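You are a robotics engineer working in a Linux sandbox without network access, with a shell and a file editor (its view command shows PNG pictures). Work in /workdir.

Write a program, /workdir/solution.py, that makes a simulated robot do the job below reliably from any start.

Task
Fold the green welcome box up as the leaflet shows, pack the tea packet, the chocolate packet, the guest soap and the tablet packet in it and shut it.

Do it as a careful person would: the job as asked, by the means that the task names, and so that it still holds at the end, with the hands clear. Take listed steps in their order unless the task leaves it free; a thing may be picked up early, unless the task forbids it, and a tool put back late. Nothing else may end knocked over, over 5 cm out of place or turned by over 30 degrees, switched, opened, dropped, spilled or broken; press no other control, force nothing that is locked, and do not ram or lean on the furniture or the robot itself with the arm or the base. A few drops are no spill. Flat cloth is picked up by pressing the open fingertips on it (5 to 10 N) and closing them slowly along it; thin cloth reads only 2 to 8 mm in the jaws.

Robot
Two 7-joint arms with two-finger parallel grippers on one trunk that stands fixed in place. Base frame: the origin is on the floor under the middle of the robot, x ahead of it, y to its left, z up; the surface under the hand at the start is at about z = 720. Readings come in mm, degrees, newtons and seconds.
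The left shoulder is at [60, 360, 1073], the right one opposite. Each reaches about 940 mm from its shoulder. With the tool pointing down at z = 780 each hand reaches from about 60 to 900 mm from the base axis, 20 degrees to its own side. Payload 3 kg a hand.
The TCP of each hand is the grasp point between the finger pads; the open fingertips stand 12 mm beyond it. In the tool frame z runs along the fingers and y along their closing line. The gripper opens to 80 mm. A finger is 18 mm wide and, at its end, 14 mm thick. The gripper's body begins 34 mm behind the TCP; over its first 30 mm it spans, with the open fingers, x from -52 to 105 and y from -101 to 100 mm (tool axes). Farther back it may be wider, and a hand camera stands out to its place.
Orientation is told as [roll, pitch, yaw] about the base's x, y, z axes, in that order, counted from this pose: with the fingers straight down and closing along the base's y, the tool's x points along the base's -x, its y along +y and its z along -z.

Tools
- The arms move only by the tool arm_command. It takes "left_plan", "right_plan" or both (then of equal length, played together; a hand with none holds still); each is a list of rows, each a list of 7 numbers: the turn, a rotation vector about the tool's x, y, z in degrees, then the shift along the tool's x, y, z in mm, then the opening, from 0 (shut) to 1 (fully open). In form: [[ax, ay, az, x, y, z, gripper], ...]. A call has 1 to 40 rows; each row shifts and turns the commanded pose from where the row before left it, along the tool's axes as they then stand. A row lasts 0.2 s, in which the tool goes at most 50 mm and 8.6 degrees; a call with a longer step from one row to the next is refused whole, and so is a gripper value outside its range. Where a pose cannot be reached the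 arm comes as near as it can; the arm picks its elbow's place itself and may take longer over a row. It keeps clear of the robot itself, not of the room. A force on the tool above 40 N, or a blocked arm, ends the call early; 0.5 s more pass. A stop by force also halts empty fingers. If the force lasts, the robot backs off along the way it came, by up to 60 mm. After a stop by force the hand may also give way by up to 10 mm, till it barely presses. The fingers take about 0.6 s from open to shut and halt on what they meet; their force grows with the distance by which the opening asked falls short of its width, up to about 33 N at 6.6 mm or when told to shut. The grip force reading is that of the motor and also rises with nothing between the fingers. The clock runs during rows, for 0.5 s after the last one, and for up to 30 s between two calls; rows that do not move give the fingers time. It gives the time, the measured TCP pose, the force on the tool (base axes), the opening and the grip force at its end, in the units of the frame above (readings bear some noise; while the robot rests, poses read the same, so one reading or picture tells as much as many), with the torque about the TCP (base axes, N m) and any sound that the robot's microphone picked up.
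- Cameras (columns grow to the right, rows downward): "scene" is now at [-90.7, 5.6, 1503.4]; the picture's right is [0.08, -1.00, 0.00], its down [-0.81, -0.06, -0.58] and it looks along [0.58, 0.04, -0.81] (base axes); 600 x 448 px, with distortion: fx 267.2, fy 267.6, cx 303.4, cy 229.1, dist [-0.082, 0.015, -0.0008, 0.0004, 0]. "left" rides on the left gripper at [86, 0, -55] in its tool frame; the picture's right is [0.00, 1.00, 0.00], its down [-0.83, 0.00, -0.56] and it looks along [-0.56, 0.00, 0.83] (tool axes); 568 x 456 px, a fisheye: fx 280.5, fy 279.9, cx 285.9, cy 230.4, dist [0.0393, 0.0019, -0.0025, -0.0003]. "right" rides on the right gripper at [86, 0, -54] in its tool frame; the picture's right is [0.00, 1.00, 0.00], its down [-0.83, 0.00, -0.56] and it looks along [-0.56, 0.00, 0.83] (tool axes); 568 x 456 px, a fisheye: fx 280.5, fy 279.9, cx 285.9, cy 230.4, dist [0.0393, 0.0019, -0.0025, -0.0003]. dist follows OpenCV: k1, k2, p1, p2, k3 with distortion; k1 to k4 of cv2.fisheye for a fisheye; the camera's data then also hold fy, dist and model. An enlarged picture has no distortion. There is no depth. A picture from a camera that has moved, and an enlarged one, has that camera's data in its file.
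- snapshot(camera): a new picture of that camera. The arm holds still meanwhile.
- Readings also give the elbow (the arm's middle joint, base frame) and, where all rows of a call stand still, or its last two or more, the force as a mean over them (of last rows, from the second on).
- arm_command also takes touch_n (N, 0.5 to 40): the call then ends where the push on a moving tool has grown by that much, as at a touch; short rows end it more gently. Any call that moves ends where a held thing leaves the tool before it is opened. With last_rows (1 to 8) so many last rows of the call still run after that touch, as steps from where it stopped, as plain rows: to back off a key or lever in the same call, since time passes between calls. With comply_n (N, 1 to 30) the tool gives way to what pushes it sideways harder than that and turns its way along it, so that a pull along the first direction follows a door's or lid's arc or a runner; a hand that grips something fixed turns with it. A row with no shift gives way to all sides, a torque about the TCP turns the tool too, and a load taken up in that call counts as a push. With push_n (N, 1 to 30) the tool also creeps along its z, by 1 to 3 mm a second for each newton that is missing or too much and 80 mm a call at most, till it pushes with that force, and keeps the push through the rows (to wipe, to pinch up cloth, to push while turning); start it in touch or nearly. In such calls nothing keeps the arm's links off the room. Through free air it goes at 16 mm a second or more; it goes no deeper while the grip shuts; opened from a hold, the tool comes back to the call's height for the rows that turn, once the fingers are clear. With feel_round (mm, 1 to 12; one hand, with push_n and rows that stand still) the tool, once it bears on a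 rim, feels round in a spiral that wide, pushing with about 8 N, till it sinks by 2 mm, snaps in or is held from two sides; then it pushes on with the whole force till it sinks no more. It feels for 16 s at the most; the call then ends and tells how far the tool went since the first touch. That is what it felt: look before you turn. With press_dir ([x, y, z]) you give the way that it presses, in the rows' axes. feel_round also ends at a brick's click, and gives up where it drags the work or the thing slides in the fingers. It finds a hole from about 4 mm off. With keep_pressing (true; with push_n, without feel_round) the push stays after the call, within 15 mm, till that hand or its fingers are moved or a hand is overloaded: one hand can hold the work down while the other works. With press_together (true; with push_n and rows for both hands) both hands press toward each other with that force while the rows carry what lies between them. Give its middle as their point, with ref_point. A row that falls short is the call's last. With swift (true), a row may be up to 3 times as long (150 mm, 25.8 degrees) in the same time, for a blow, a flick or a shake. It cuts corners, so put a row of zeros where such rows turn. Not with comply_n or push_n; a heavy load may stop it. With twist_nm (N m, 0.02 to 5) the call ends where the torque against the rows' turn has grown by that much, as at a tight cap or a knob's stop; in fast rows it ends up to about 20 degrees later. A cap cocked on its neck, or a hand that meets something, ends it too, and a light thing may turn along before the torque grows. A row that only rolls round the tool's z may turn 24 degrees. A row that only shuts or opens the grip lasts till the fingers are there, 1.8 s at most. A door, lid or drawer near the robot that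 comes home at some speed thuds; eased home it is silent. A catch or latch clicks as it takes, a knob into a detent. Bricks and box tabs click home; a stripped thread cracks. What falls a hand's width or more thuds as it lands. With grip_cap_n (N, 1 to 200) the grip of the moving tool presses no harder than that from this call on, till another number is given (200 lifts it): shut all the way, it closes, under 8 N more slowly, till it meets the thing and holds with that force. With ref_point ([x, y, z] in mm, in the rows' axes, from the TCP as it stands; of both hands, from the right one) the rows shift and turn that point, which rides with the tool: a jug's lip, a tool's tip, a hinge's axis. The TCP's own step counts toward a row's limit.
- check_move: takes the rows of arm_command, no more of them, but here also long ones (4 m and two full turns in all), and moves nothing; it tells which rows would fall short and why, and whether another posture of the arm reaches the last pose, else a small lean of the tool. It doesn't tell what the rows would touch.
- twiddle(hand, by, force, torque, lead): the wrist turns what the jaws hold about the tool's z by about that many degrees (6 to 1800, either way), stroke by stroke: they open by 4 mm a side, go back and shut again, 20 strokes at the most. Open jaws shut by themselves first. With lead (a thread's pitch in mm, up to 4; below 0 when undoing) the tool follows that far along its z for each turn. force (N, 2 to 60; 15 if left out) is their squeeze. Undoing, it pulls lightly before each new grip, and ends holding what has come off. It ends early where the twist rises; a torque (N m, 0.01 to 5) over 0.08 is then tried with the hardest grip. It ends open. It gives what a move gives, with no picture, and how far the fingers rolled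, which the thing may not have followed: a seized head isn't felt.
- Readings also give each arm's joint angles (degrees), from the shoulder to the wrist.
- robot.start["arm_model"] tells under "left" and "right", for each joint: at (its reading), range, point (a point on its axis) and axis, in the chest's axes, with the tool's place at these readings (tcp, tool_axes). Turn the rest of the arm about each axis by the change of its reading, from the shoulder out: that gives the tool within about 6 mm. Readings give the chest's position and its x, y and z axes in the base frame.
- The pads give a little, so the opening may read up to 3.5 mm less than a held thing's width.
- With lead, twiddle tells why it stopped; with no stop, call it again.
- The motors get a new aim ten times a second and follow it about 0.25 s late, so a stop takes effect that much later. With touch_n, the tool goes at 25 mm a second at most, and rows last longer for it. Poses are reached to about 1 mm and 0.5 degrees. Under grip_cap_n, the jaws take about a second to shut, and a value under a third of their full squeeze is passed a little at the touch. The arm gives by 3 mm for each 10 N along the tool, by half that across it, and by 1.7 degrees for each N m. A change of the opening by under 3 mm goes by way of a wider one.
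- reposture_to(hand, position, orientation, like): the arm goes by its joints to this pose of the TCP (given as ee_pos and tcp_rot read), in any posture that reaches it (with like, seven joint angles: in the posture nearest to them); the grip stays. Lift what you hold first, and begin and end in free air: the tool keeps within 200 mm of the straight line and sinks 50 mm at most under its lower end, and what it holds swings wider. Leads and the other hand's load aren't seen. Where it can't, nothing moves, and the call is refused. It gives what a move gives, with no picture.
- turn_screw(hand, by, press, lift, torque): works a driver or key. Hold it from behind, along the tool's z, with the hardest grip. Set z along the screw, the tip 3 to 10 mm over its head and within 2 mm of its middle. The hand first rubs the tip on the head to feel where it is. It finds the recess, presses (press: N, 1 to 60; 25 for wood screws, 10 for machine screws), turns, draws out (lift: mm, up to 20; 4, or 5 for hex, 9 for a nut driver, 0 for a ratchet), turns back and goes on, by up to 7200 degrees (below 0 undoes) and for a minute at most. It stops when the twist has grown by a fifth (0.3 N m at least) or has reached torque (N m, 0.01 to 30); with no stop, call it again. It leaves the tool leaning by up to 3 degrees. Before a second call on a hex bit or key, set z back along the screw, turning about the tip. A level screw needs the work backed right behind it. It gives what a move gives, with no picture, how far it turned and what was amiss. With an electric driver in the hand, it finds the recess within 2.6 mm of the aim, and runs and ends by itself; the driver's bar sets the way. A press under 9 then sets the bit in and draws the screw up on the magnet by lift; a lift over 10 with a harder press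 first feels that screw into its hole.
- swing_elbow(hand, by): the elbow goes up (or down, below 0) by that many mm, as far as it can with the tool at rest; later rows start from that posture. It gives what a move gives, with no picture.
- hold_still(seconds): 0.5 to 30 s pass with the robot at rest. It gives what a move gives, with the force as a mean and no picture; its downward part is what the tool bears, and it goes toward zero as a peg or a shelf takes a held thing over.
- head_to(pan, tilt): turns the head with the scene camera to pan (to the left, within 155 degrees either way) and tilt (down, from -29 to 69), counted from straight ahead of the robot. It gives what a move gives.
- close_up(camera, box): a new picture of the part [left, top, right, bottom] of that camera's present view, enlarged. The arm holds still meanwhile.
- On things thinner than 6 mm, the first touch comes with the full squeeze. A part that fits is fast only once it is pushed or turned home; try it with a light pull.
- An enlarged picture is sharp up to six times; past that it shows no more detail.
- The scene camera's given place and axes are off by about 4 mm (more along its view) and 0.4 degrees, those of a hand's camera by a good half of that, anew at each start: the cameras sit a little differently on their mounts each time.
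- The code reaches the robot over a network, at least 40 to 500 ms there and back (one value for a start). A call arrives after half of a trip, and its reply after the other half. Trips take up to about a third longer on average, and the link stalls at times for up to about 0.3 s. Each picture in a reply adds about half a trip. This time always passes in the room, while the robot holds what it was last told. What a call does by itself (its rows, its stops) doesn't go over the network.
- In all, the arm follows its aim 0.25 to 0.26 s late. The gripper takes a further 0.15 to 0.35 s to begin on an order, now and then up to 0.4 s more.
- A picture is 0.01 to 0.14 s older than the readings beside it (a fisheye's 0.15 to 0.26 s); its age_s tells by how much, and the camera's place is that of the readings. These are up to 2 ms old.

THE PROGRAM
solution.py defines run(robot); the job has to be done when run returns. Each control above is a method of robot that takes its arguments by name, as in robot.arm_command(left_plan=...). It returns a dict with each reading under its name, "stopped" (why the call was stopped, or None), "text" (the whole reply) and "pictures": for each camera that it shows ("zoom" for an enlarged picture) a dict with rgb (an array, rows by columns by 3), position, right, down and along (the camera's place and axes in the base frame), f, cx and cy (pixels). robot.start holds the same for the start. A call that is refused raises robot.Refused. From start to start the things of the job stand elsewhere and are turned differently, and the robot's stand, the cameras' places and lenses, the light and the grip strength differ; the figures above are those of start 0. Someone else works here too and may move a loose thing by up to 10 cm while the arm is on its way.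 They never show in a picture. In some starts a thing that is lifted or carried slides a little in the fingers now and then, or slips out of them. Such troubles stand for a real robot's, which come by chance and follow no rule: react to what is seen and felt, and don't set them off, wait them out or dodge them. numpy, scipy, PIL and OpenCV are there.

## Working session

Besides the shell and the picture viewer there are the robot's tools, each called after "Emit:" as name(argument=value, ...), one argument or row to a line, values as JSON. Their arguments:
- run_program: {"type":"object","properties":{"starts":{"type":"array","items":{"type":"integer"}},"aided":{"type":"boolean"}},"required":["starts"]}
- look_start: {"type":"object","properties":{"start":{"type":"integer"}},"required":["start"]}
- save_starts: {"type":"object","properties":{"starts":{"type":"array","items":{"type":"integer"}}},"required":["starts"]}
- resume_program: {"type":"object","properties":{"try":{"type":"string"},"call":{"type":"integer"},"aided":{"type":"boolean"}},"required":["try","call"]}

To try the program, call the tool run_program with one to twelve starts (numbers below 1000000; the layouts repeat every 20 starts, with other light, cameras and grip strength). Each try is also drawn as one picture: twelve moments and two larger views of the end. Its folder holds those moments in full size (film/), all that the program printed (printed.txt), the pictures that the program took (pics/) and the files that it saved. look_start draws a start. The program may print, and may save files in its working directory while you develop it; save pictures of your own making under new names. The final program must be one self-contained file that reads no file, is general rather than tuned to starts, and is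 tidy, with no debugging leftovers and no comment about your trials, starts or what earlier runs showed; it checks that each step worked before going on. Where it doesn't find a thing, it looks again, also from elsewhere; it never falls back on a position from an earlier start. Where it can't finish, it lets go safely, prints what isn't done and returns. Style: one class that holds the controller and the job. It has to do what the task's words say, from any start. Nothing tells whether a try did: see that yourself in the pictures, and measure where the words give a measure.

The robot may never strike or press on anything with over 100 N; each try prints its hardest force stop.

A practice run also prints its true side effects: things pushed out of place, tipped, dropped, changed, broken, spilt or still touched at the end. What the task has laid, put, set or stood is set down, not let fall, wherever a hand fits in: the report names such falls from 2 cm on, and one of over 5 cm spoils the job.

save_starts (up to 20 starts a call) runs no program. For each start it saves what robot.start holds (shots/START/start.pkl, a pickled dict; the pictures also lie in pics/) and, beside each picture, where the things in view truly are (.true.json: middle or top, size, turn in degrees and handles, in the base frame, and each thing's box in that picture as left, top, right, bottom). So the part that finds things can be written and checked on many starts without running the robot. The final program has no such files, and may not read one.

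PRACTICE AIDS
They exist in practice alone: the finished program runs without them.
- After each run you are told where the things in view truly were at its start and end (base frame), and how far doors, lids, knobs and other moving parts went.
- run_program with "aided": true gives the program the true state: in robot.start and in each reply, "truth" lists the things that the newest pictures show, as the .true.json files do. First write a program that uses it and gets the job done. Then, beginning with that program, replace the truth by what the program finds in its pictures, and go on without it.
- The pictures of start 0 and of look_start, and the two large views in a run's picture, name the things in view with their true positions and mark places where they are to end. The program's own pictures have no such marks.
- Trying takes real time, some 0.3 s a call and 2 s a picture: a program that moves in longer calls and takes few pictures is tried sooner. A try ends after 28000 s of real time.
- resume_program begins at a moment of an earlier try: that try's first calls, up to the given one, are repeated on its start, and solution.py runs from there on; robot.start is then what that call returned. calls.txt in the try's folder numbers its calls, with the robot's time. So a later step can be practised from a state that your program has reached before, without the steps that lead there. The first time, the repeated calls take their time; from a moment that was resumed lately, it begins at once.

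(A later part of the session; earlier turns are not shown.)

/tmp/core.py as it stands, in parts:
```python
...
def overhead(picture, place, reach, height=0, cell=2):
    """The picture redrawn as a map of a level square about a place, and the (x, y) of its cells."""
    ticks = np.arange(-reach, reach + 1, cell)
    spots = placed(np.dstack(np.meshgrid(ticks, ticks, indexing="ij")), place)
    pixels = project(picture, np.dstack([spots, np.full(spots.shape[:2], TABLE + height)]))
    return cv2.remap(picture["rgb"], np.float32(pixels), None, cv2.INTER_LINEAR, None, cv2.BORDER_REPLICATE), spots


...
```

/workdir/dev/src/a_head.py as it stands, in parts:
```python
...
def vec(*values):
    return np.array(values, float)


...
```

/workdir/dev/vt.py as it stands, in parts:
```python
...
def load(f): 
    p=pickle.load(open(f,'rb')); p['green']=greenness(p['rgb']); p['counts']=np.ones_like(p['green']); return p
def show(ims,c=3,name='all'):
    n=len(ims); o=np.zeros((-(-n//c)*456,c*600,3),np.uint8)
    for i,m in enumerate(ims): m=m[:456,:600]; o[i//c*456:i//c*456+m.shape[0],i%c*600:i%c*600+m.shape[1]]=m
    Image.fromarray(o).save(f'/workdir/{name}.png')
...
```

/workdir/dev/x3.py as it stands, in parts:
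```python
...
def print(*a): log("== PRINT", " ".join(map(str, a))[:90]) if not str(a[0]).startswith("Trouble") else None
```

```bash
cd /workdir/dev; cat src/g_walls.py
```

```text
    # ---- Folding the walls

    def hold_down(self, side, spot, turn, posture):
        """Sets the open fingertips down on a flat panel, ready to press."""
        self.reach(side, self.pose(side, vec(*spot, 25), turn, 80, (9, 0, 12)), posture)
        self.sync(side)
        self.move(side, [self.pose(side, vec(*spot, 7), turn, 80, (9, 0, 12)), STAY], step=10)
        self.shift(side, -12 * UP, step=1, touch_n=2)

    def hold_side_panel(self, side):
        self.hold_down(side, (0, 190), lean(0, 20, -90), "side hold")

    def touch_table(self, side, pose, part):
        """Comes down from a pose just over the table until this part of the hand touches it."""
        self.settle(side, pose, step=10)
        self.sync(side)
        if not self.shift(side, -9 * UP, step=0.8, touch_n=1.5) or self.part_at(side, part)[2] > 2:
            raise RuntimeError("the fingertip did not reach the table beside the edge")

    def lift_front(self):
        """Drags the front edge up by friction, twice, so that the crease stays a little bent."""
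        part, inward = (0, 14, 12), self.toward(LEFT, (1, 0, 0))

        def drag(first, last, newtons):
            self.push(LEFT, [STAY] * 5, newtons, inward)
            start = self.aim[LEFT][0]
            self.push(LEFT, [(start + 58.5 * ((cos(first) - cos(angle)) * inward + (sin(angle) - sin(first)) * UP),
                              None, None) for angle in steps(first, last, 3)], newtons, inward)
            return start

        self.hold_down(RIGHT, (18, 0), lean(23, 0, 180), "bottom hold")
        self.reach(LEFT, self.pose(LEFT, vec(-120, 26, 25), lean(0, 0, -90), 0, part), "front edge")
        self.touch_table(LEFT, self.pose(LEFT, vec(-119, 26, 4), lean(0, 0, -90), 0, part), part)
        self.press(RIGHT, 26, -5)
        self.shift(LEFT, 2 * inward + 0.3 * UP, step=1)
        start = drag(0, 24, 10)
        for offsets in (((-7, 12),), ((-4, 1.5), (-1, 1.5))):
            self.move(LEFT, [(start + u * inward + z * UP, None, None) for u, z in offsets] + [STAY], step=8)
            self.sync(LEFT)
        drag(7, 45, 8)
        self.move(LEFT, [(start - 11 * inward + 22 * UP, None, None), (start - 11 * inward + 70 * UP, None, None)],
                  step=15)
        self.withdraw(RIGHT, distance=30)

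    def fold_front(self):
        """Pushes the front wall well past upright, for it springs back."""
        def behind(angle, clearance=0):
            tilt = np.interp(angle, (15, 60, 120, 170), (0, 25, 25, 10))
            radius, overlap_z = (45, 0) if angle > 90 - tilt else (58.5, 13.5)
            u = -56.5 - radius * cos(angle) - 1.5 * sin(angle) + overlap_z * sin(tilt) - clearance
            z = 1.5 + radius * sin(angle) - 1.5 * cos(angle) - overlap_z * cos(tilt)
            return self.pose(LEFT, vec(u, -40, max(z, 3)), lean(-tilt), 0, (-9, 0, 12))

        angle = self.bends["front"]
        self.hold_side_panel(RIGHT)
        self.reach(LEFT, behind(angle + 15, 25), "front push")
        self.settle(LEFT, behind(angle - 2, 5), step=10)
        self.press(RIGHT, 24, -2)
        self.move(LEFT, [behind(angle) for angle in steps(angle - 2, 137, 6)], step=8)
        self.wait(4)
        self.move(LEFT, [behind(angle) for angle in steps(137, 66, 11)] + [behind(66, 30)], step=10)
        self.withdraw(RIGHT, distance=30)

    def lift_edge(self, side, edge, inward, yaw, gap, posture, hold, newtons, height, twists):
        """Drags a flat edge up with one fingertip, then hands it over to the other, lower one.

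        Returns the turn of the hand, the part of it that now bears the edge, and its roll."""
        lateral, half = spin("z", yaw)[:, 1], gap / 2 + 14
        face = -9 * np.sign(inward @ spin("z", yaw)[:, 0])
        first, second = (face, half, 12), (face, -half, 12)
        roll = np.degrees(np.arcsin((height - 1.5) / (2 * half)))
        pushing = self.toward(side, inward)

        def turn(rolled, twist):
            turns = Rotation.from_rotvec([twist * np.cross(lateral, inward), rolled * np.cross(lateral, UP),
                                          np.cross(UP, inward)], degrees=True).as_matrix()
            return turns[0] @ turns[1] @ turns[2] @ spin("z", yaw)

        corner = vec(*edge, 0) + half * lateral - 4 * inward
        self.reach(side, self.pose(side, corner + 25 * UP, turn(-1.5, twists[0]), gap, first), posture)
        self.touch_table(side, self.pose(side, corner + 4 * UP, turn(-1.5, twists[0]), gap, first), first)
        hold()
        self.shift(side, 2 * pushing + 0.3 * UP, step=1)
        self.push(side, [STAY] * 5, newtons, pushing)
        corner = self.part_at(side, first)
        self.push(side, [self.pose(side, corner + share * height * UP + 1.2 * share ** 2 * inward,
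                                   turn(share * (roll + 1.5) - 1.5, twists[0]), gap, first)
                         for share in steps(0, 1, 0.25)], newtons, pushing, step=3)
        corner, between = self.part_at(side, first), turn(roll, twists[1] + 2)
        other = corner - 2 * half * between @ FINGERS_DOWN[:, 1]
        self.push(side, [self.pose(side, corner, between, gap, first),
                         self.pose(side, other, turn(roll, twists[1]), gap, second)], newtons, pushing, turn=2)
        return turn(roll, twists[1]), second, roll

    def fold_back(self):
        """Raises the back wall with the lid, by the edge of the flap, and bends it well past upright."""
        def far_edge(angle):
            return chain((59, 109.5, 52.4), (angle, 0.8 * min(angle, 14), 0.2 * min(angle, 14)))

        def under(angle, hinge, overlap_z):
            u, z, slope = far_edge(angle)
            along = UP if slope < 90 else vec(cos(slope), 0, sin(slope))
            return self.pose(LEFT, vec(hinge + u, v, z) - overlap_z * along, turn, 60, part)

        def swing(first, last, size):
            return [under(angle, np.interp(angle, (60, 80), (hinge, 56.5)), np.interp(angle, (60, 80), (10, 18)))
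                    for angle in steps(first, last, size)]

        self.hold_side_panel(RIGHT)
        turn, part, _ = self.lift_edge(LEFT, (277.4, -22), vec(-1, 0, 0), 0, 60, "flap edge",
                                       lambda: self.press(RIGHT, 27, 2), 2.8, 24, (2.5, -2))
        u, v, z = self.part_at(LEFT, part)
        self.push(LEFT, [under(angle, u - far_edge(3.8)[0], far_edge(3.8)[1] - z) for angle in steps(3.8, 10, 1)],
                  2.3, self.toward(LEFT, (-1, 0, 0)), step=15)
        u, v, z = self.part_at(LEFT, part)
        angle = np.interp(z + 10, [far_edge(angle)[1] for angle in range(20)], range(20))
        hinge = u - far_edge(angle)[0]
        self.move(LEFT, swing(angle, 35, 2) + swing(35, 139, 4), step=15)
        self.wait(5)
        self.move(LEFT, swing(139, 58, 6), step=30)
        self.shift(LEFT, 50 * UP)
        self.withdraw(RIGHT, distance=30)

    def front_pose(self, side, grip, angle, radius, gap, v=None):
        """The fingers astride the front wall as it stands at an angle, their tips this far from its crease."""
        usual_v, out, yaw = GRIPS[grip]
        point = vec(-56.5 - radius * cos(angle), usual_v if v is None else v, 1.5 + radius * sin(angle))
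        return self.pose(side, point, lean(angle - 90, out, yaw), gap)

    def pinch_front(self, side, grip, angle, radius):
        self.reach(side, self.front_pose(side, grip, angle, 100, 38), grip)
        self.move(side, [self.front_pose(side, grip, angle, radius + 8, 38), STAY], step=15)
        self.sync(side)
        self.move(side, [self.front_pose(side, grip, angle, radius, 38), STAY], step=15)
        self.grip(side, 0, grip_cap_n=200)

    def slide_box(self):
        """Takes the box by its front wall to where both arms reach it well."""
        angle, radius = self.bends["front"], 44 if self.packed else 24
        grip = "leaning pinch" if self.packed else "pinch"
        self.pinch_front(RIGHT, grip, angle, radius)
        self.place = self.working_place()
        self.settle(RIGHT, self.front_pose(RIGHT, grip, angle, radius, 0), step=15, turn=4)
        self.withdraw(RIGHT, 38, 80)

    def fold_ears(self, side):
        """Bends the back ear and then the front ear inward, each between the open fingers."""
        def fork(*points):
            return [self.pose(side, vec(*point[:3]), lean(*point[3:]), 80, (0, 40, 12)) for point in points]

        self.hold_side_panel(-side)
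        self.reach(side, *fork((76, 215, 90, 0, 35, -75)), "ears")
        self.press(-side, 24)
        for path, way_out in ((BACK_EAR, BACK_EAR[:-5:-1] + BETWEEN_EARS), (FRONT_EAR, FRONT_EAR[:-4:-1] + AFTER_EARS)):
            self.move(side, fork(*path), step=14)
            self.wait(3)
            self.move(side, fork(*way_out), step=25)
            self.sync(side)
        self.withdraw(-side, distance=30)

    def raise_side(self, side):
        """Lifts a side panel by its edge and folds its outer wall up against the ears."""
        self.pinch_front(-side, "pinch", 70, 24)
        _, part, roll = self.lift_edge(side, (-11, 219.2), vec(0, -1, 0), -90, 22, "side edge",
                                       lambda: self.press(-side, 14), 5, 15, (8, 2))
        u, v, z = self.part_at(side, part)
        first, radius = np.degrees(np.arctan2(15.5, v - 98.3)), np.hypot(15.5, v - 98.3)

        def behind(angle):
            reach = radius - np.interp(angle, (first, 25), (0, 3))
            point = vec(u, 98.3 + reach * cos(angle), reach * sin(angle) + z - 15.5)
            return self.pose(side, point, lean(-np.interp(angle, (25, 60), (roll, 22)), 0, -92), 22, part)

        self.move(side, [behind(angle) for angle in steps(first, 92, 3)], step=12)
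        self.wait(3)
        self.move(side, [behind(angle) for angle in steps(92, 45, 8)], step=25)
        self.shift(side, self.toward(side, (10, 30, 30)))
        self.withdraw(-side, 38, 80)

    def brace(self, side):
        """Holds the front wall square, with the palm on the ears so that they keep the back wall up too."""
        def astride(angle, radius, gap, v):
            return self.front_pose(side, "inward pinch", angle, radius, gap, v)

        def behind_lid(u, z, v=50):
            return self.pose(-side, vec(u, v, z), lean(), 0)

        self.reach(side, astride(76, 115, 36, 75), "inward pinch")
        self.settle(side, astride(76, 26, 36, 68), step=15)
        self.grip(side, 7)
        self.move(side, [astride(76, 21, 7, 70), astride(76, 21, 7, 76), STAY], step=2)
        self.move(side, [astride(76, 21, 7, 74.5), astride(76, 10, 7, 74.5)], step=1, touch_n=2)
        self.grip(side, 0, grip_cap_n=200)
        u, v, z = self.part_at(side)
        radius = np.hypot(u + 56.5, z - 1.5)
        self.move(side, [astride(84, radius, 0, v), STAY], step=3, turn=4)
        self.reach(-side, behind_lid(60, 260, 200), "lid push")
        self.move(-side, [behind_lid(160, 260), behind_lid(160, 190)])
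        self.move(-side, [behind_lid(52, 195), STAY], step=15)
        self.move(side, [astride(93.5, radius, 0, v), STAY, STAY], step=3, turn=3)
        self.press(side, 14)
        self.move(-side, [behind_lid(100, 195)], step=8)
        self.move(-side, [behind_lid(110, 260), behind_lid(0, 260, 200)])

    def roll_side(self, side):
        """Rolls the inner wall over the ears and down into the box, until its tabs click home."""
        def on_inner_wall(bends, radius):
            v, z, slope = chain((59.1, 6.75, radius), bends)
            return vec(-10, 98.3 + v + 1.5 * sin(slope), 1.5 + z - 1.5 * cos(slope))

        def pushing(bends, radius):
            point = on_inner_wall(bends, radius)
            if sum(bends) < 70:
                point = on_inner_wall(bends, 55) - (55 - radius) * vec(0, sin(20), cos(20))
            return self.pose(side, point, lean(0, 20), 52, (0, -40, 12))

        def hooking(bends, radius, out):
            point = on_inner_wall(bends, radius)
            gap = (99.8 - point[1]) / cos(out)
            return self.pose(side, point, lean(0, out), gap, (0, -gap / 2, 12))

        def squeezing(width, z, out, gap):
            return self.pose(side, vec(-10, 99.8, z), lean(0, out), gap, (0, width / 2, 12))

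        if -side in self.locked:
            self.pinch_front(-side, "leaning pinch", 90, 32)
            self.press(-side, 14)
        else:
            self.brace(-side)
        angle = min(self.bends["outer", side], 50)
        position, axes, gap = start = pushing((angle - 8, 0, 0), 43)
        self.reach(side, (position + self.toward(side, (0, 15, 30)), axes, gap), "roll")
        self.move(side, [start], step=15)
        self.sync(side)
        self.move(side, [pushing(bends, 43) for bends in ((angle + 10, 4, 4), (65, 8, 8), (80, 10, 10), (92, 12, 12),
                                                          (92, 30, 15))]
                  + [pushing((92, 45, 18), 47), hooking((90, 60, 20), 39, 20), STAY], step=10)
        self.move(side, [hooking((90, 70, 30), 41, 17), hooking((90, 80, 40), 42, 10), hooking((90, 88, 50), 42, 3),
                         STAY], step=10)
        self.clicks = 0
        self.move(side, [squeezing(31, 22, 0, 31), STAY, squeezing(24, 22, 0, 24)], step=4)
        z = 24
        for _ in range(5):
            if self.gap(side) < 11.5:
                break
            width = min(self.gap(side), 20)
            self.move(side, [squeezing(width, z, 0, 0), STAY, squeezing(width - 2, z + 1, 4, 0), STAY,
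                             squeezing(width - 3, z + 1, 0, 0), STAY], step=3, turn=2)
            z = self.part_at(side)[2]
        self.sync(side)
        self.move(side, [squeezing(self.gap(side), z, 0, 0), STAY, STAY], grip_cap_n=12)
        self.push(side, [STAY] * 10, 28, -UP)
        self.push(side, [STAY] * 3, 3, -UP)
        self.withdraw(side, 48)
        self.withdraw(-side, 36, 80)
```

```bash
cd /workdir/dev; cat src/h_lid.py src/i_job.py; cat x3.py x_base.py; cat vt.py pk.py; grep -n "FOOT\|NEAR" x1.py | head
```

```text
    # ---- Shutting the lid

    def hold_box(self, side):
        """Holds the packed box by its front wall, clear of the packets and of the lid's bent parts."""
        if self.bends["wing", side] < 30:
            self.pinch_front(side, "leaning pinch", 90, 44)
        else:
            self.reach(side, self.inner_finger(side, -65, 110, 80), "pinch")
            self.move(side, [self.inner_finger(side, -48, 70, 80), self.inner_finger(side, -48, 47, 80), STAY], step=15)
            self.sync(side)
            self.move(side, [self.inner_finger(side, -47.5, 45, 18), STAY], step=8)
            self.grip(side, 0, grip_cap_n=200)
        self.press(side, 13)

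    def release_box(self, side):
        if self.bends["wing", side] < 30:
            self.withdraw(side, 24, 80)
        else:
            self.withdraw(side, 18, 2)
            self.move(side, [self.inner_finger(side, -45, 47, 80), STAY, self.inner_finger(side, -45, 70, 80),
                             self.inner_finger(side, -65, 110, 80)], step=8)
            self.shift(side, self.toward(side, (0, 200, 0)))

    def inner_finger(self, side, u, z, gap):
        """The upright hand across the front wall, placed by the finger that is inside the box."""
        return self.pose(side, vec(u, 38, z), lean(0, 0, -90), gap, (0, gap / 2, 12))

    def on_open_lid(self, u, v, z):
        """A point given for an upright lid, moved with the lid as it stands."""
        return vec(u - (z - 60.5) * sin(self.bends["lid"]), v, z)

    def fold_flap(self):
        def astride(angle, gap, v=63, radius=33):
            point = self.on_open_lid(56.5, v, 170) + radius * vec(-sin(angle), 0, cos(angle))
            return self.pose(LEFT, point, lean(-angle, 62, 90), gap)

        angle = max(self.bends["flap"], 0)
        self.hold_box(RIGHT)
        self.reach(LEFT, astride(angle, 44, 120, 50), "flap")
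        self.move(LEFT, [astride(angle, 44), STAY], step=15)
        self.grip(LEFT, 0, grip_cap_n=200)
        self.move(LEFT, [astride(angle, 0) for angle in steps(angle, 95, 8)] + [STAY] * 3)
        self.move(LEFT, [astride(angle, 0) for angle in steps(95, 52, 8)]
                  + [astride(52, 32), STAY, astride(52, 32, 120, 50)], step=20)
        self.release_box(RIGHT)

    def fold_wing(self, side):
        def behind(angle, radius, turn):
            point = self.on_open_lid(56.5 - radius * sin(angle) + 1.5 * cos(angle),
                                     87 + radius * cos(angle) + 1.5 * sin(angle), 116)
            return self.pose(side, point, spin("z", turn) @ lean(0, 62, 90), 40, (9, -20 - 14 * (angle > 90 + turn), 12))

        path = [behind(*point) for point in WING]
        self.hold_box(-side)
        self.reach(side, (path[0][0] + self.toward(side, (0, 50, 20)), *path[0][1:]), "wing")
        self.move(side, [path[0], STAY], step=15)
        self.sync(side)
        self.move(side, path[1:] + [STAY], step=10)
        self.wait(3)
        self.move(side, path[:2:-1], step=20)
        self.shift(side, self.toward(side, (0, 60, 30)))
        self.release_box(-side)

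    def lower_lid(self):
        """Squeezes both wings in and swings the lid forward by them, so that they enter the box."""
        def both(*points, **options):
            def beside(side, angle, radius, v):
                point = vec(56.5 - radius * sin(angle) - 3 * cos(angle), v, 60.5 + radius * cos(angle) - 3 * sin(angle))
                turn = spin("yz", -np.interp(angle, (0, 25, 75), (0, 25, 35)), 4) @ lean(0, 55, 90)
                return self.pose(side, point, turn, 0, (9, 0, 12))
            if options.pop("reach", False):
                for side in HAND:
                    self.reach(side, beside(side, *points[0]), "lid clamp")
            else:
                self.move_both({side: [beside(side, *point) for point in points] + [STAY] for side in HAND}, **options)

        first = float(np.clip(self.bends["lid"], 0, 40))
        both((first, 100, 135), reach=True)
        both((first, 93, 104), step=15)
        for side in HAND:
            self.sync(side)
        both((first, 93, 104), (first, 93, 84), step=4)
        both(*[(angle, np.interp(angle, (0, 2, 8, 30), (93, 91, 89.5, 88)), 84) for angle in steps(first, 70, 4)], step=8)
        self.wait(3)
        both((70, 88, 100), (62, 90, 130), step=8)

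    def tuck_flap(self):
        """Bends the flap in behind the front wall and presses the lid shut, with a backstop behind the box."""
        def backstop(u, z):
            return self.pose(RIGHT, vec(u, 0, z), spin("xyz", -15, 30, 180), 80, (-9, 0, 12))

        def turned(twist):
            return spin("zxy", twist, -24, -np.interp(twist, (13, 29), (7, 0)))

        def on_flap(lid, flap):
            slope = lid + flap
            outward = vec(cos(slope), 0, sin(slope))
            point = vec(56.5 - 109.5 * sin(lid) - 31 * sin(slope), 25, 60.5 + 109.5 * cos(lid) + 31 * cos(slope))
            point += outward * (1.5 + max(0, -14 * turned(13)[:, 1] @ outward))
            return self.pose(LEFT, point, turned(13), 80, (-9, 40, 12))

        def on_lid(lid, twist, deeper=0):
            point = vec(59.5 - 109.5 * sin(lid), -45, 62 + 109.5 * cos(lid) - deeper)
            return self.pose(LEFT, point, turned(twist), 80, (0, -40, 12))

        self.reach(RIGHT, backstop(85, 130), "backstop")
        self.move(RIGHT, [backstop(66, 44), STAY], step=20)
        self.sync(RIGHT)
        self.move(RIGHT, [backstop(58.5, 44), STAY], step=4)
        position, axes, gap = start = on_flap(41.5, 40)
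        self.reach(LEFT, (position + 40 * UP, axes, gap), "tuck")
        self.move(LEFT, [start], step=10)
        for points in (((46, 52), (50, 65), (53, 80)), ((55, 92), (56, 104)), ((58, 114),), ((63, 116), (69, 114))):
            self.move(LEFT, [on_flap(*point) for point in points] + [STAY], step=6)
        self.move(LEFT, [on_lid(69, 21), STAY] + [on_lid(angle, 29) for angle in (70, 76, 83, 90)]
                  + [STAY, on_lid(90, 29, 4), STAY], step=6, turn=4)
        self.wait(4)
        self.shift(LEFT, self.toward(LEFT, (-10, 0, 80)), step=15)
        self.shift(RIGHT, self.toward(RIGHT, (15, 0, 0)), step=8)
        self.shift(RIGHT, self.toward(RIGHT, (10, 0, 100)))

    # ---- The job

    def working_place(self):
        return vec(FOLDING_X, 0, 0) if self.bends["back"] > 60 else self.starting_place()

    def out_of_place(self):
        x, y, yaw = np.abs(self.place - self.working_place())
        if self.bends["back"] > 60:
            return x > 25 or y > 30 or yaw > 6
        return x > 9 or y > 25 or yaw > 4

    def make_room(self):
        """Clears the folding place and brings the blank or the box onto it."""
        if not self.cleared:
            self.clear_table()
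            self.cleared = True
        elif self.bends["front"] > 60:
            self.slide_box()
        else:
            self.slide_blank()

    def steps_left(self):
        """The steps that are not yet done, in order: name, action and the bends it should leave."""
        bends, square = self.bends, dict.fromkeys(("front", "back"), 90)
        job = [("lift the front edge", bends["front"] > 11, self.lift_front, {"front": 16}),
               ("fold the front wall", bends["front"] > 62, self.fold_front, {"front": 78}),
               ("fold the back wall", bends["back"] > 62, self.fold_back, {"back": 78})]
        for side in HAND:
            ears = {(name, side): 68 for name in ("front ear", "back ear")}
            job.append((f"fold the {HAND[side]} ears", min(bends[ear] for ear in ears) > 45,
                        partial(self.fold_ears, side), ears))
        for side in HAND:
            job.append((f"raise the {HAND[side]} wall", bends["outer", side] > 22,
                        partial(self.raise_side, side), {("outer", side): 42}))
        for side in (RIGHT, LEFT):
            wall = {(name, side): 90 for name in SIDE_PANELS if name != "wing"}
            job.append((f"roll in the {HAND[side]} wall", side in self.locked,
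                        partial(self.roll_side, side), {**square, **wall}))
        job += [(f"pack the {name}", name in self.packed, partial(self.pack, name), {}) for name in PACKETS]
        lowered = bends["lid"] > 30
        job.append(("fold the flap", lowered or bends["flap"] > 30, self.fold_flap, {"flap": 47}))
        for side in HAND:
            job.append((f"fold the {HAND[side]} wing", lowered or bends["wing", side] > 55,
                        partial(self.fold_wing, side), {("wing", side): 72}))
        job.append(("lower the lid", lowered, self.lower_lid, {"lid": 42, ("wing", LEFT): 90, ("wing", RIGHT): 90}))
        job.append(("shut the lid", bends["lid"] > 84 and bends["flap"] > 80, self.tuck_flap, {"lid": 90, "flap": 90}))
        if not self.cleared or self.out_of_place() and not lowered:
            job.insert(0, ("make room", False, self.make_room, {}))
        return [(name, action, expected) for name, done, action, expected in job if not done]

    def attempt(self, name, action):
        try:
            action()
            self.park(LEFT, RIGHT)
            return True
        except (RuntimeError, self.robot.Refused) as trouble:
            print(f"Trouble while trying to {name}: {trouble}")
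            self.let_go()
            return False

    def work(self):
        """Does one step after the other, looks whether it has worked, and tries it again if not."""
        if not any(self.attempt("find the blank", self.survey) for _ in range(3)):
            print("Nothing is done: the blank and the leaflet were not found.")
            return
        tries = Counter()
        while self.steps_left():
            name, action, expected = self.steps_left()[0]
            tries[name] += 1
            if tries[name] > (12 if name == "make room" else 5):
                print("Not done:", ", ".join(step[0] for step in self.steps_left()))
                return
            self.attempt(name, action)
            self.attempt("look at the box", partial(self.look_at_box, expected))
            for side in HAND:
                if self.bends["outer", side] > 82 and self.bends["top", side] + self.bends["inner", side] > 150:
                    self.locked.add(side)
            self.bends.update({name: 90.0 for name in CREASES if self.fixed(name)})
        print("The box is folded, packed and shut.")


def run(robot):
    BoxPacker(robot).work()
import zlib, base64
STATE = None; STOP = None; SKIP = ()
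TN = {'front': 'front wall', 'back': 'back wall', 'lid': 'lid', 'flap': 'tuck flap', 'front ear': 'front ear', 'back ear': 'back ear', 'wing': 'lid wing', 'outer': 'outer wall', 'top': 'wall top', 'inner': 'inner wall'}
KEEP = 'place bends packets packed locked cleared stacks table_edge leaflet head_error posture'.split()
class Done(Exception): pass
class Dev(BoxPacker):
    def report(s):
        spy = s.robot; T = {k: t for k, t in spy.truth.items() if t['k'] >= spy.k - 1}; out = []
        for c in CREASES:
            n = TN[c] if isinstance(c, str) else HAND[c[1]] + ' ' + TN[c[0]]; t = T.get(n, {}).get('now')
            if s.fixed(c) or abs(s.bends[c]) < 3 and abs(t or 0) < 3: continue
            out.append('%s %.0f/%s' % (c if isinstance(c, str) else HAND[c[1]][0].upper() + c[0].replace(' ', '')[:6], s.bends[c], '?' if t is None else '%.0f' % t))
        t = T.get('green welcome box')
        log('==   see', s.place, 'err', None if t is None else np.r_[s.place[:2] - t['centre'][:2], wrap(s.place[2] - t['yaw'] - 90)], ', '.join(out))
    def look_at_box(s, expected=None):
        super().look_at_box(expected); s.report()
    def calibrate(s):
        super().calibrate(); s.report(); log('==   head error', s.head_error)
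    def survey(s):
        if STATE:
            d = pickle.loads(zlib.decompress(base64.b64decode(STATE))); s.__dict__.update(d); s.look_at_box(); return
        super().survey(); log('==   edge %.0f' % s.table_edge, 'leaflet', s.leaflet[0], '%.1f' % np.degrees(np.arcsin(s.leaflet[1][1])))
    def find_packets(s):
        super().find_packets(); T = s.robot.truth
        log('==   packets', *['%s %s%s' % (n[:3], p.round(), '' if n not in T or np.linalg.norm(p[:2] - T[n]['centre'][:2]) < 7 else 'TRUE%s' % T[n]['centre']) for n, p in s.packets.items()])
    def held_offset(s, side, name):
        r = super().held_offset(side, name); t = s.robot.truth.get(name); p, R = s.measured(side)
        log('     offset %.1f' % r, t and ('true %.1f' % ((p[:2] - t['centre'][:2]) @ R[:2, 0]), t['tilt'], t['k'] == s.robot.k)); return r
    def let_go(s):
        log('==   TROUBLE', traceback.format_exc().strip().split('\n')[-1][:170]); super().let_go()
    def attempt(s, name, action):
        if name not in ('look at the box', 'find the blank'):
            d = {k: getattr(s, k) for k in KEEP}
            d['head_view'] = dict(s.head_view, rgb=np.zeros_like(s.head_view['rgb']))
            d['other_green'] = ({k: v for k, v in s.other_green[0].items() if k not in ('rgb', 'green', 'counts')}, s.other_green[1])
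            open('state_%d.txt' % s.robot.k, 'w').write(base64.b64encode(zlib.compress(pickle.dumps(d))).decode())
            log('== STEP', name, 'call', s.robot.k, 't%.0f' % s.robot.t, 'real %.0f' % (time.time() - T0), 'clicks', s.clicks)
            if STOP and name.startswith(STOP): raise Done()
        return super().attempt(name, action)
def run(robot):
    global T0; T0 = time.time()
    b, spy = start(robot, Dev)
    try: b.work()
    except Done: pass
    except Exception: log('== CRASH', traceback.format_exc()); raise
    log('== END t%.0f' % spy.t, 'real %.0f' % (time.time() - T0))
def print(*a): log("== PRINT", " ".join(map(str, a))[:90]) if not str(a[0]).startswith("Trouble") else None


# ================= development only =================
import pickle, time, traceback, os
np.set_printoptions(precision=1, suppress=True, linewidth=220)
_log = open('log.txt', 'w')
def log(*a): print(*a, file=_log, flush=True)
class Spy:
    def __init__(s, robot):
        s.r = robot; s.start = dict(robot.start); s.Refused = robot.Refused; s.k = 0; s.truth = {}; s.n = 0; s.t = 0; s.quiet = False; s.owner = None
        s.start.setdefault('arm_model', ARM); s.note(s.start)
    def note(s, r):
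        for t in r.get('truth', []) or []: s.truth[t['name'].replace('green welcome box ', '')] = dict(t, k=s.k)
    def brief(s):
        T = {k: t for k, t in s.truth.items() if t['k'] == s.k}
        a = ' '.join(''.join(w[:2] for w in k.split()) + ':%.0f' % t['now'] for k, t in sorted(T.items()) if 'now' in t and abs(t['now']) > 2.4)
        b = T.get('green welcome box')
        return a + (' B(%.0f,%.0f,%.0f,t%.0f)' % (*b['centre'][:2], b['yaw'] + 90, b['tilt']) if b else '')
    def __getattr__(s, name):
        def call(**kw):
            s.k += 1
            st = [f.name for f in traceback.extract_stack()[:-1] if f.name not in ('move', 'move_both', 'run', '<module>', 'call', '<lambda>', 'attempt', 'work', 'shift', 'push', 'grip', 'close_up', 'settle', 'both', 'head_look', '<genexpr>', '<dictcomp>', '_run_code', '_run_module_as_main')]
            who = '.'.join(st[:1] + st[1:][-1:])
            r = getattr(s.r, name)(**kw); s.note(r)
            if name in ('snapshot', 'close_up'):
                key = 'zoom' if name == 'close_up' else kw['camera']
                o = s.owner
                pickle.dump(dict(r['pictures'][key], truth=r.get('truth'), cam=kw['camera'], who=who, reading={k: v for k, v in o.reading.items() if k not in ('pictures', 'truth')}, place=o.place, bends=dict(o.bends), error=o.head_error, packed=list(o.packed), locked=set(o.locked), packets=dict(o.packets)), open('p%03d_%s.pkl' % (s.k, kw['camera']), 'wb'))
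                log(s.k, name, kw['camera'], who)
            elif 't' in r:
                s.t = r['t']
                hs = [h for h in ('left', 'right') if h + '_plan' in kw or kw.get('hand') == h]
                out = []
                for h in hs:
                    p = np.array(r[h + '_ee_pos']); o = s.owner
                    if o is not None and o.place is not None and name == 'arm_command':
                        sd = 1 if h == 'left' else -1; R = spin('zyx', *r[h + '_tcp_rot'][::-1]) @ FINGERS_DOWN
                        p = o.axes().T @ (p + 12 * R[:, 2] - o.on_table(np.zeros(3)))
                    out.append('%s%s F%s g%.1f' % (h[0], p, np.array(r[h + '_force']).round(), r[h + '_grip_width']))
                    if name == 'reposture_to' or 'reach' in who: out.append('J%s' % np.array(r[h + '_joint angles']).round())
                    q = np.array(r[h + '_joint angles']); lim = np.array(ARM[h]['range']); m = np.minimum(q - lim[:, 0], lim[:, 1] - q)
                    if m.min() < 4: out.append('LIMIT%d' % (m.argmin() + 1))
                    if abs(r[h + '_elbow'][1]) > 470: out.append('ELBOW%.0f' % r[h + '_elbow'][1])
                extra = [l for l in r['text'].split('\n') if l and not l.startswith(('stops so', 't:', 'left_', 'right_', 'chest', 'head pan', 'left joints', 'right joints')) and l != r['stopped']]
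                stop = (r['stopped'] or '').replace('the force on the tool', 'F').replace('stopped in row', 'STOP').replace('changed by as much as was asked', 'touch')[:60]
                log(s.k, 't%.1f' % r['t'], who, *out, stop, *[e[:160] for e in extra], s.brief())
            return r
        return call
def start(robot, cls=None):
    spy = Spy(robot); b = (cls or BoxPacker)(spy); spy.owner = b
    return b, spy
import glob,pickle,time,sys
exec(''.join(open(f).read() for f in sorted(glob.glob('/workdir/dev/src/*.py'))))
from PIL import Image
np.set_printoptions(precision=1,suppress=True,linewidth=200)
def load(f): 
    p=pickle.load(open(f,'rb')); p['green']=greenness(p['rgb']); p['counts']=np.ones_like(p['green']); return p
def show(ims,c=3,name='all'):
    n=len(ims); o=np.zeros((-(-n//c)*456,c*600,3),np.uint8)
    for i,m in enumerate(ims): m=m[:456,:600]; o[i//c*456:i//c*456+m.shape[0],i%c*600:i%c*600+m.shape[1]]=m
    Image.fromarray(o).save(f'/workdir/{name}.png')
def over(p,place,bends,packed=False):
    d=draw_box(p,place,bends,packed,1); e=cv2.Canny(d,50,100)>0; m=p['rgb'].copy(); m[e]=(255,0,255); return m
def mark(m,p,name,place,col=(255,0,255)):
    l,w,h=PACKETS[name]; q=project(p,np.c_[placed(rectangle(l/2,w/2),place),np.full(4,720+h)]); cv2.polylines(m,[np.int32(q*16)],True,col,1,16,4)
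import sys,glob,pickle
from PIL import Image, ImageDraw
fs=[]
for a in sys.argv[1:]: fs+=sorted(glob.glob('/workdir/runs/'+a))
ims=[Image.fromarray(pickle.load(open(f,'rb'))['rgb']) if f.endswith('pkl') else Image.open(f) for f in fs]; n=len(ims); c=min(n,3 if n!=4 else 2); w,h=(600,456) if n<=9 else (450,342)
if n>9: c=4
o=Image.new('RGB',(c*w,-(-n//c)*h))
for i,m in enumerate(ims):
    m=m.convert('RGB'); m.thumbnail((w,h)); ImageDraw.Draw(m).text((3,3),'/'.join(fs[i].split('/')[3:]),fill=(255,0,255)); o.paste(m,(i%c*w,i//c*h))
o.save('/workdir/all.png'); print(len(fs))
1:NEAR={0:225,1:220,2:220,3:275,4:280,5:305,6:270,7:300,8:275,9:315,10:280,11:315,12:280,13:280,14:280,15:280,16:265,17:290,18:275,19:280}
2:FOOT={0:(704,-64,-1),1:(675,-202,-14),2:(698,-143,4),3:(755,-120,4),4:(755,-120,0),5:(745,-60,-7),6:(738,-120,1),7:(795,-100,0),8:(774,-160,1),9:(800,-200,-6),10:(755,-20,-9),11:(790,-100,-6),12:(770,-120,0),13:(780,-50,-1),14:(818,-136,1),15:(760,-60,3),16:(762,-94,-1),17:(765,-180,0),18:(760,-80,0),19:(775,-280,0)}
16:    b.table_edge=NEAR[n]; f=FOOT[n]; b.leaflet=(vec(*f[:2]),vec(cos(f[2]),sin(f[2])))
```

```bash
cd /workdir; ls runs | tail -15; ls runs/081_start21 | head -50; ls shots | head -30; ls shots/1; ls shots/1/pics 2>/dev/null; cd dev; python3 pk.py '081_start2[137]/p00[1-5]_scene.pkl'; grep -n "close_up\|snapshot" ../runs/081_start21/log.txt | head -12
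```

```text
072_start0
073_start0
074_start0
075_start0
076_start0
078_start0
079_start1
079_start12
079_start18
079_start7
080_start8
081_start21
081_start23
081_start27
081_start30
calls.txt
film
film.png
log.txt
p003_scene.pkl
p004_scene.pkl
p005_scene.pkl
p007_left.pkl
p009_left.pkl
p011_scene.pkl
p014_scene.pkl
p015_scene.pkl
p017_left.pkl
p021_left.pkl
p027_right.pkl
p031_right.pkl
p037_scene.pkl
p038_scene.pkl
p040_scene.pkl
p053_scene.pkl
p054_scene.pkl
p070_scene.pkl
p071_scene.pkl
p080_scene.pkl
p096_scene.pkl
p118_scene.pkl
p134_scene.pkl
p147_scene.pkl
p172_scene.pkl
p173_scene.pkl
p184_scene.pkl
p200_scene.pkl
p225_scene.pkl
p236_scene.pkl
p261_scene.pkl
p272_scene.pkl
pics
printed.txt
solution.py
state_118.txt
state_12.txt
state_134.txt
state_147.txt
state_173.txt
state_184.txt
state_200.txt
state_225.txt
state_236.txt
state_261.txt
state_40.txt
0
1
10
11
12
13
14
15
16
17
18
19
2
3
4
5
6
7
8
9
pics
start.pkl
000_left.json
000_left.png
000_left.true.json
000_right.json
000_right.png
000_right.true.json
000_scene.json
000_scene.png
000_scene.true.json
9
3:3 snapshot scene survey.survey
4:4 close_up scene survey.survey
5:5 close_up scene survey.calibrate
7:7 close_up left survey.calibrate
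9:9 close_up left survey.calibrate
11:11 close_up scene survey.calibrate
18:14 close_up scene make_room.find_packets
19:15 close_up scene make_room.find_packets
22:17 close_up left make_room.pick
26:21 close_up left make_room.held_offset
33:27 close_up right make_room.pick
37:31 close_up right make_room.held_offset
```

View /workdir/all.png

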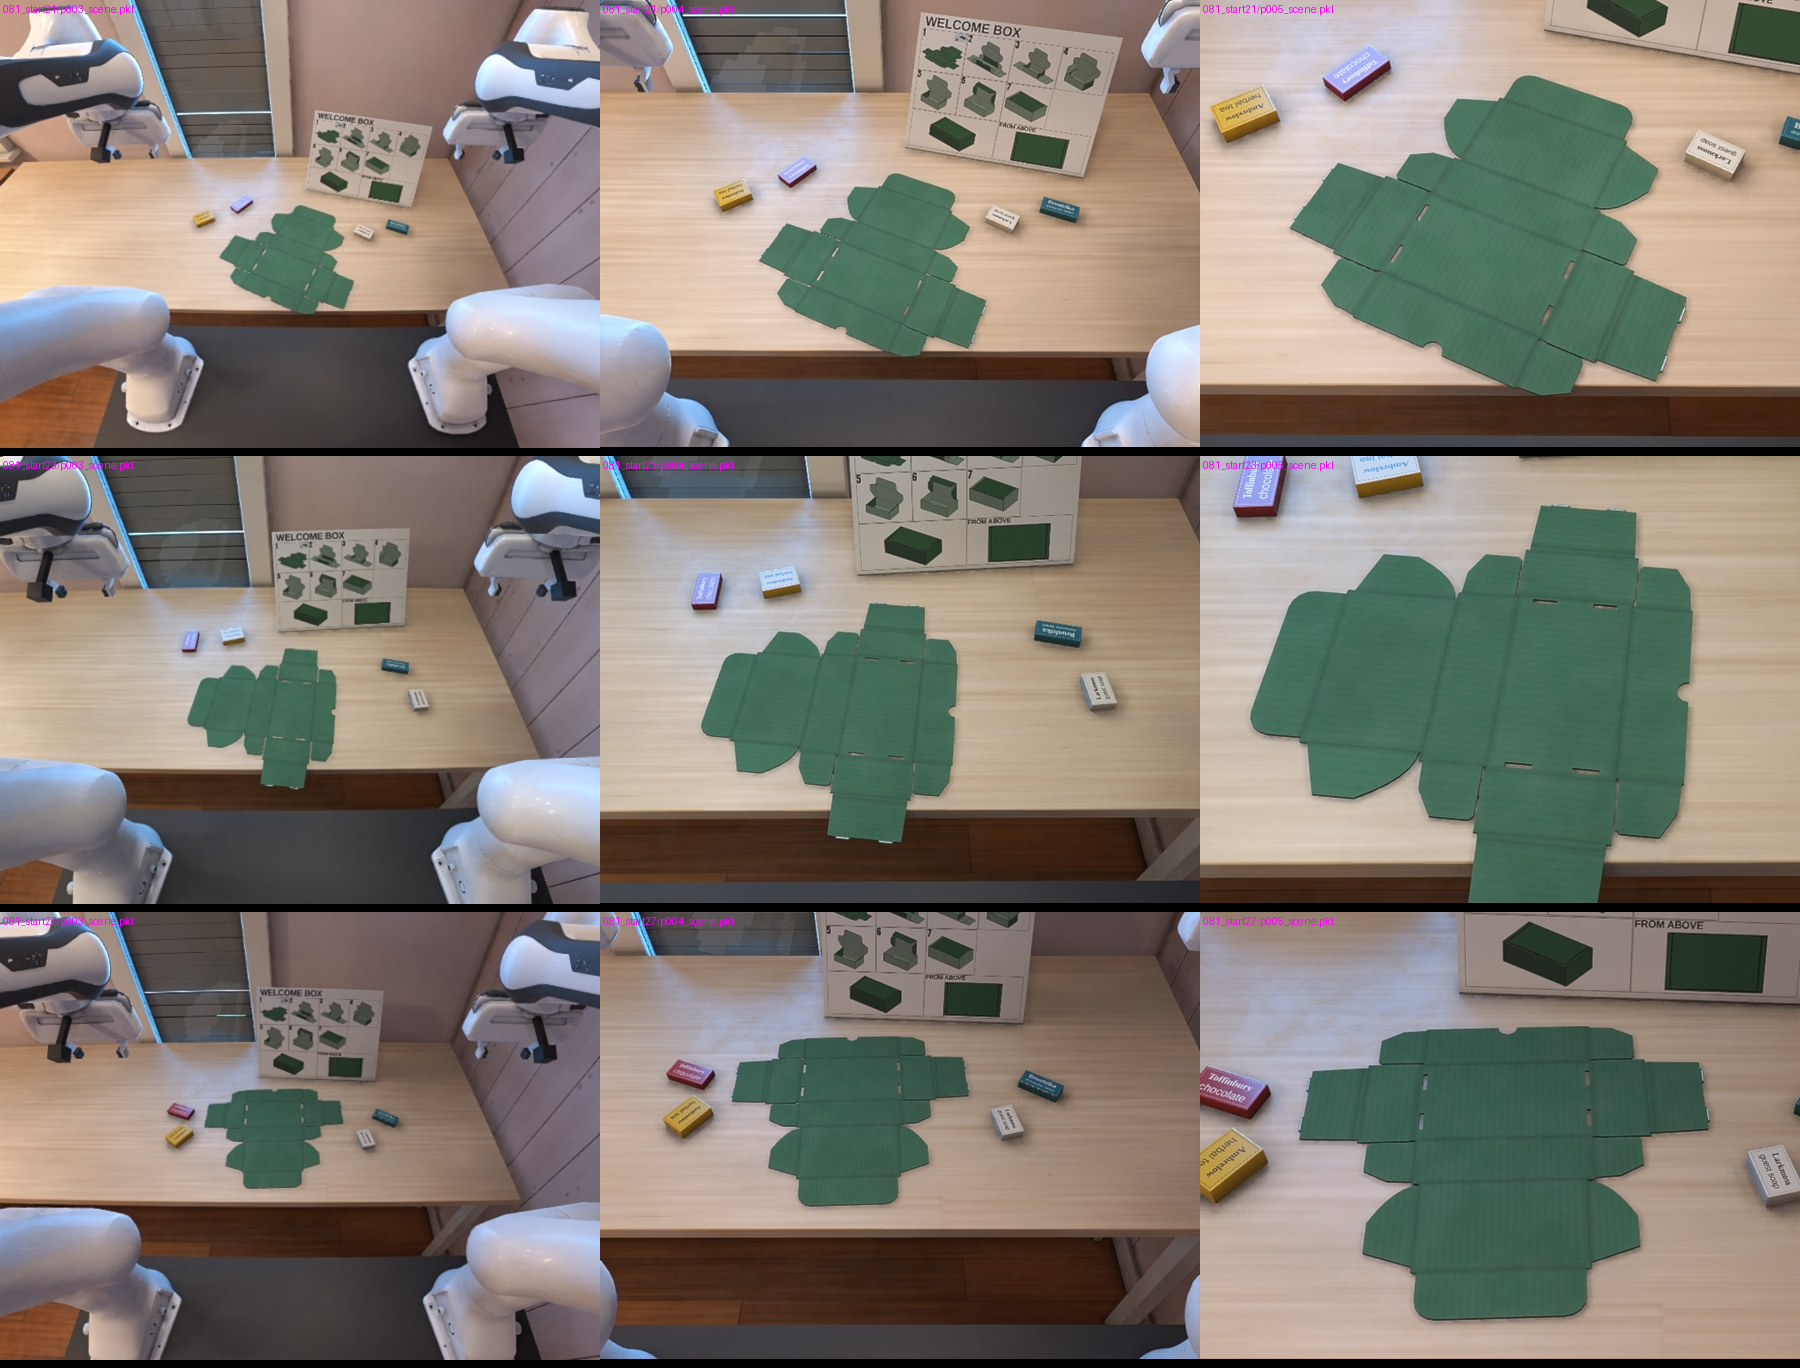

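```bash
cd /workdir/dev; cat > t20.py <<'E'
from vt import *
ims=[]
for f in sorted(glob.glob('/workdir/runs/081_*/p004_scene.pkl')):
    p=load(f); v,s=overhead(p,vec(560,-80,0),450,cell=2); ims.append(np.ascontiguousarray(v[::-1,::-1]))
    print(f,[ (t['name'],t.get('centre'),t.get('size'),t.get('yaw')) for t in p['truth'] if 'leaf' in t['name']])
show(ims,2)
E
python3 t20.py; ls /workdir/runs/079_start1/ /workdir/runs/080_start8 | head -60; python3 -c "
import json
for n in (1,3,7,10):
  print([t for t in json.load(open(f'/workdir/shots/{n}/pics/000_scene.true.json')) if 'leaf' in str(t)])"
```

```text
/workdir/runs/081_start21/p004_scene.pkl []
/workdir/runs/081_start23/p004_scene.pkl []
/workdir/runs/081_start27/p004_scene.pkl []
/workdir/runs/081_start30/p004_scene.pkl []
/workdir/runs/079_start1/:
calls.txt
film
film.png
log.txt
p003_scene.pkl
p004_scene.pkl
p005_scene.pkl
p006_scene.pkl
p008_left.pkl
p010_left.pkl
p013_left.pkl
p018_left.pkl
p024_right.pkl
p029_right.pkl
pics
printed.txt
solution.py

/workdir/runs/080_start8:
calls.txt
film
film.png
log.txt
p002_scene.pkl
pics
printed.txt
solution.py
[]
[]
[]
[]
```

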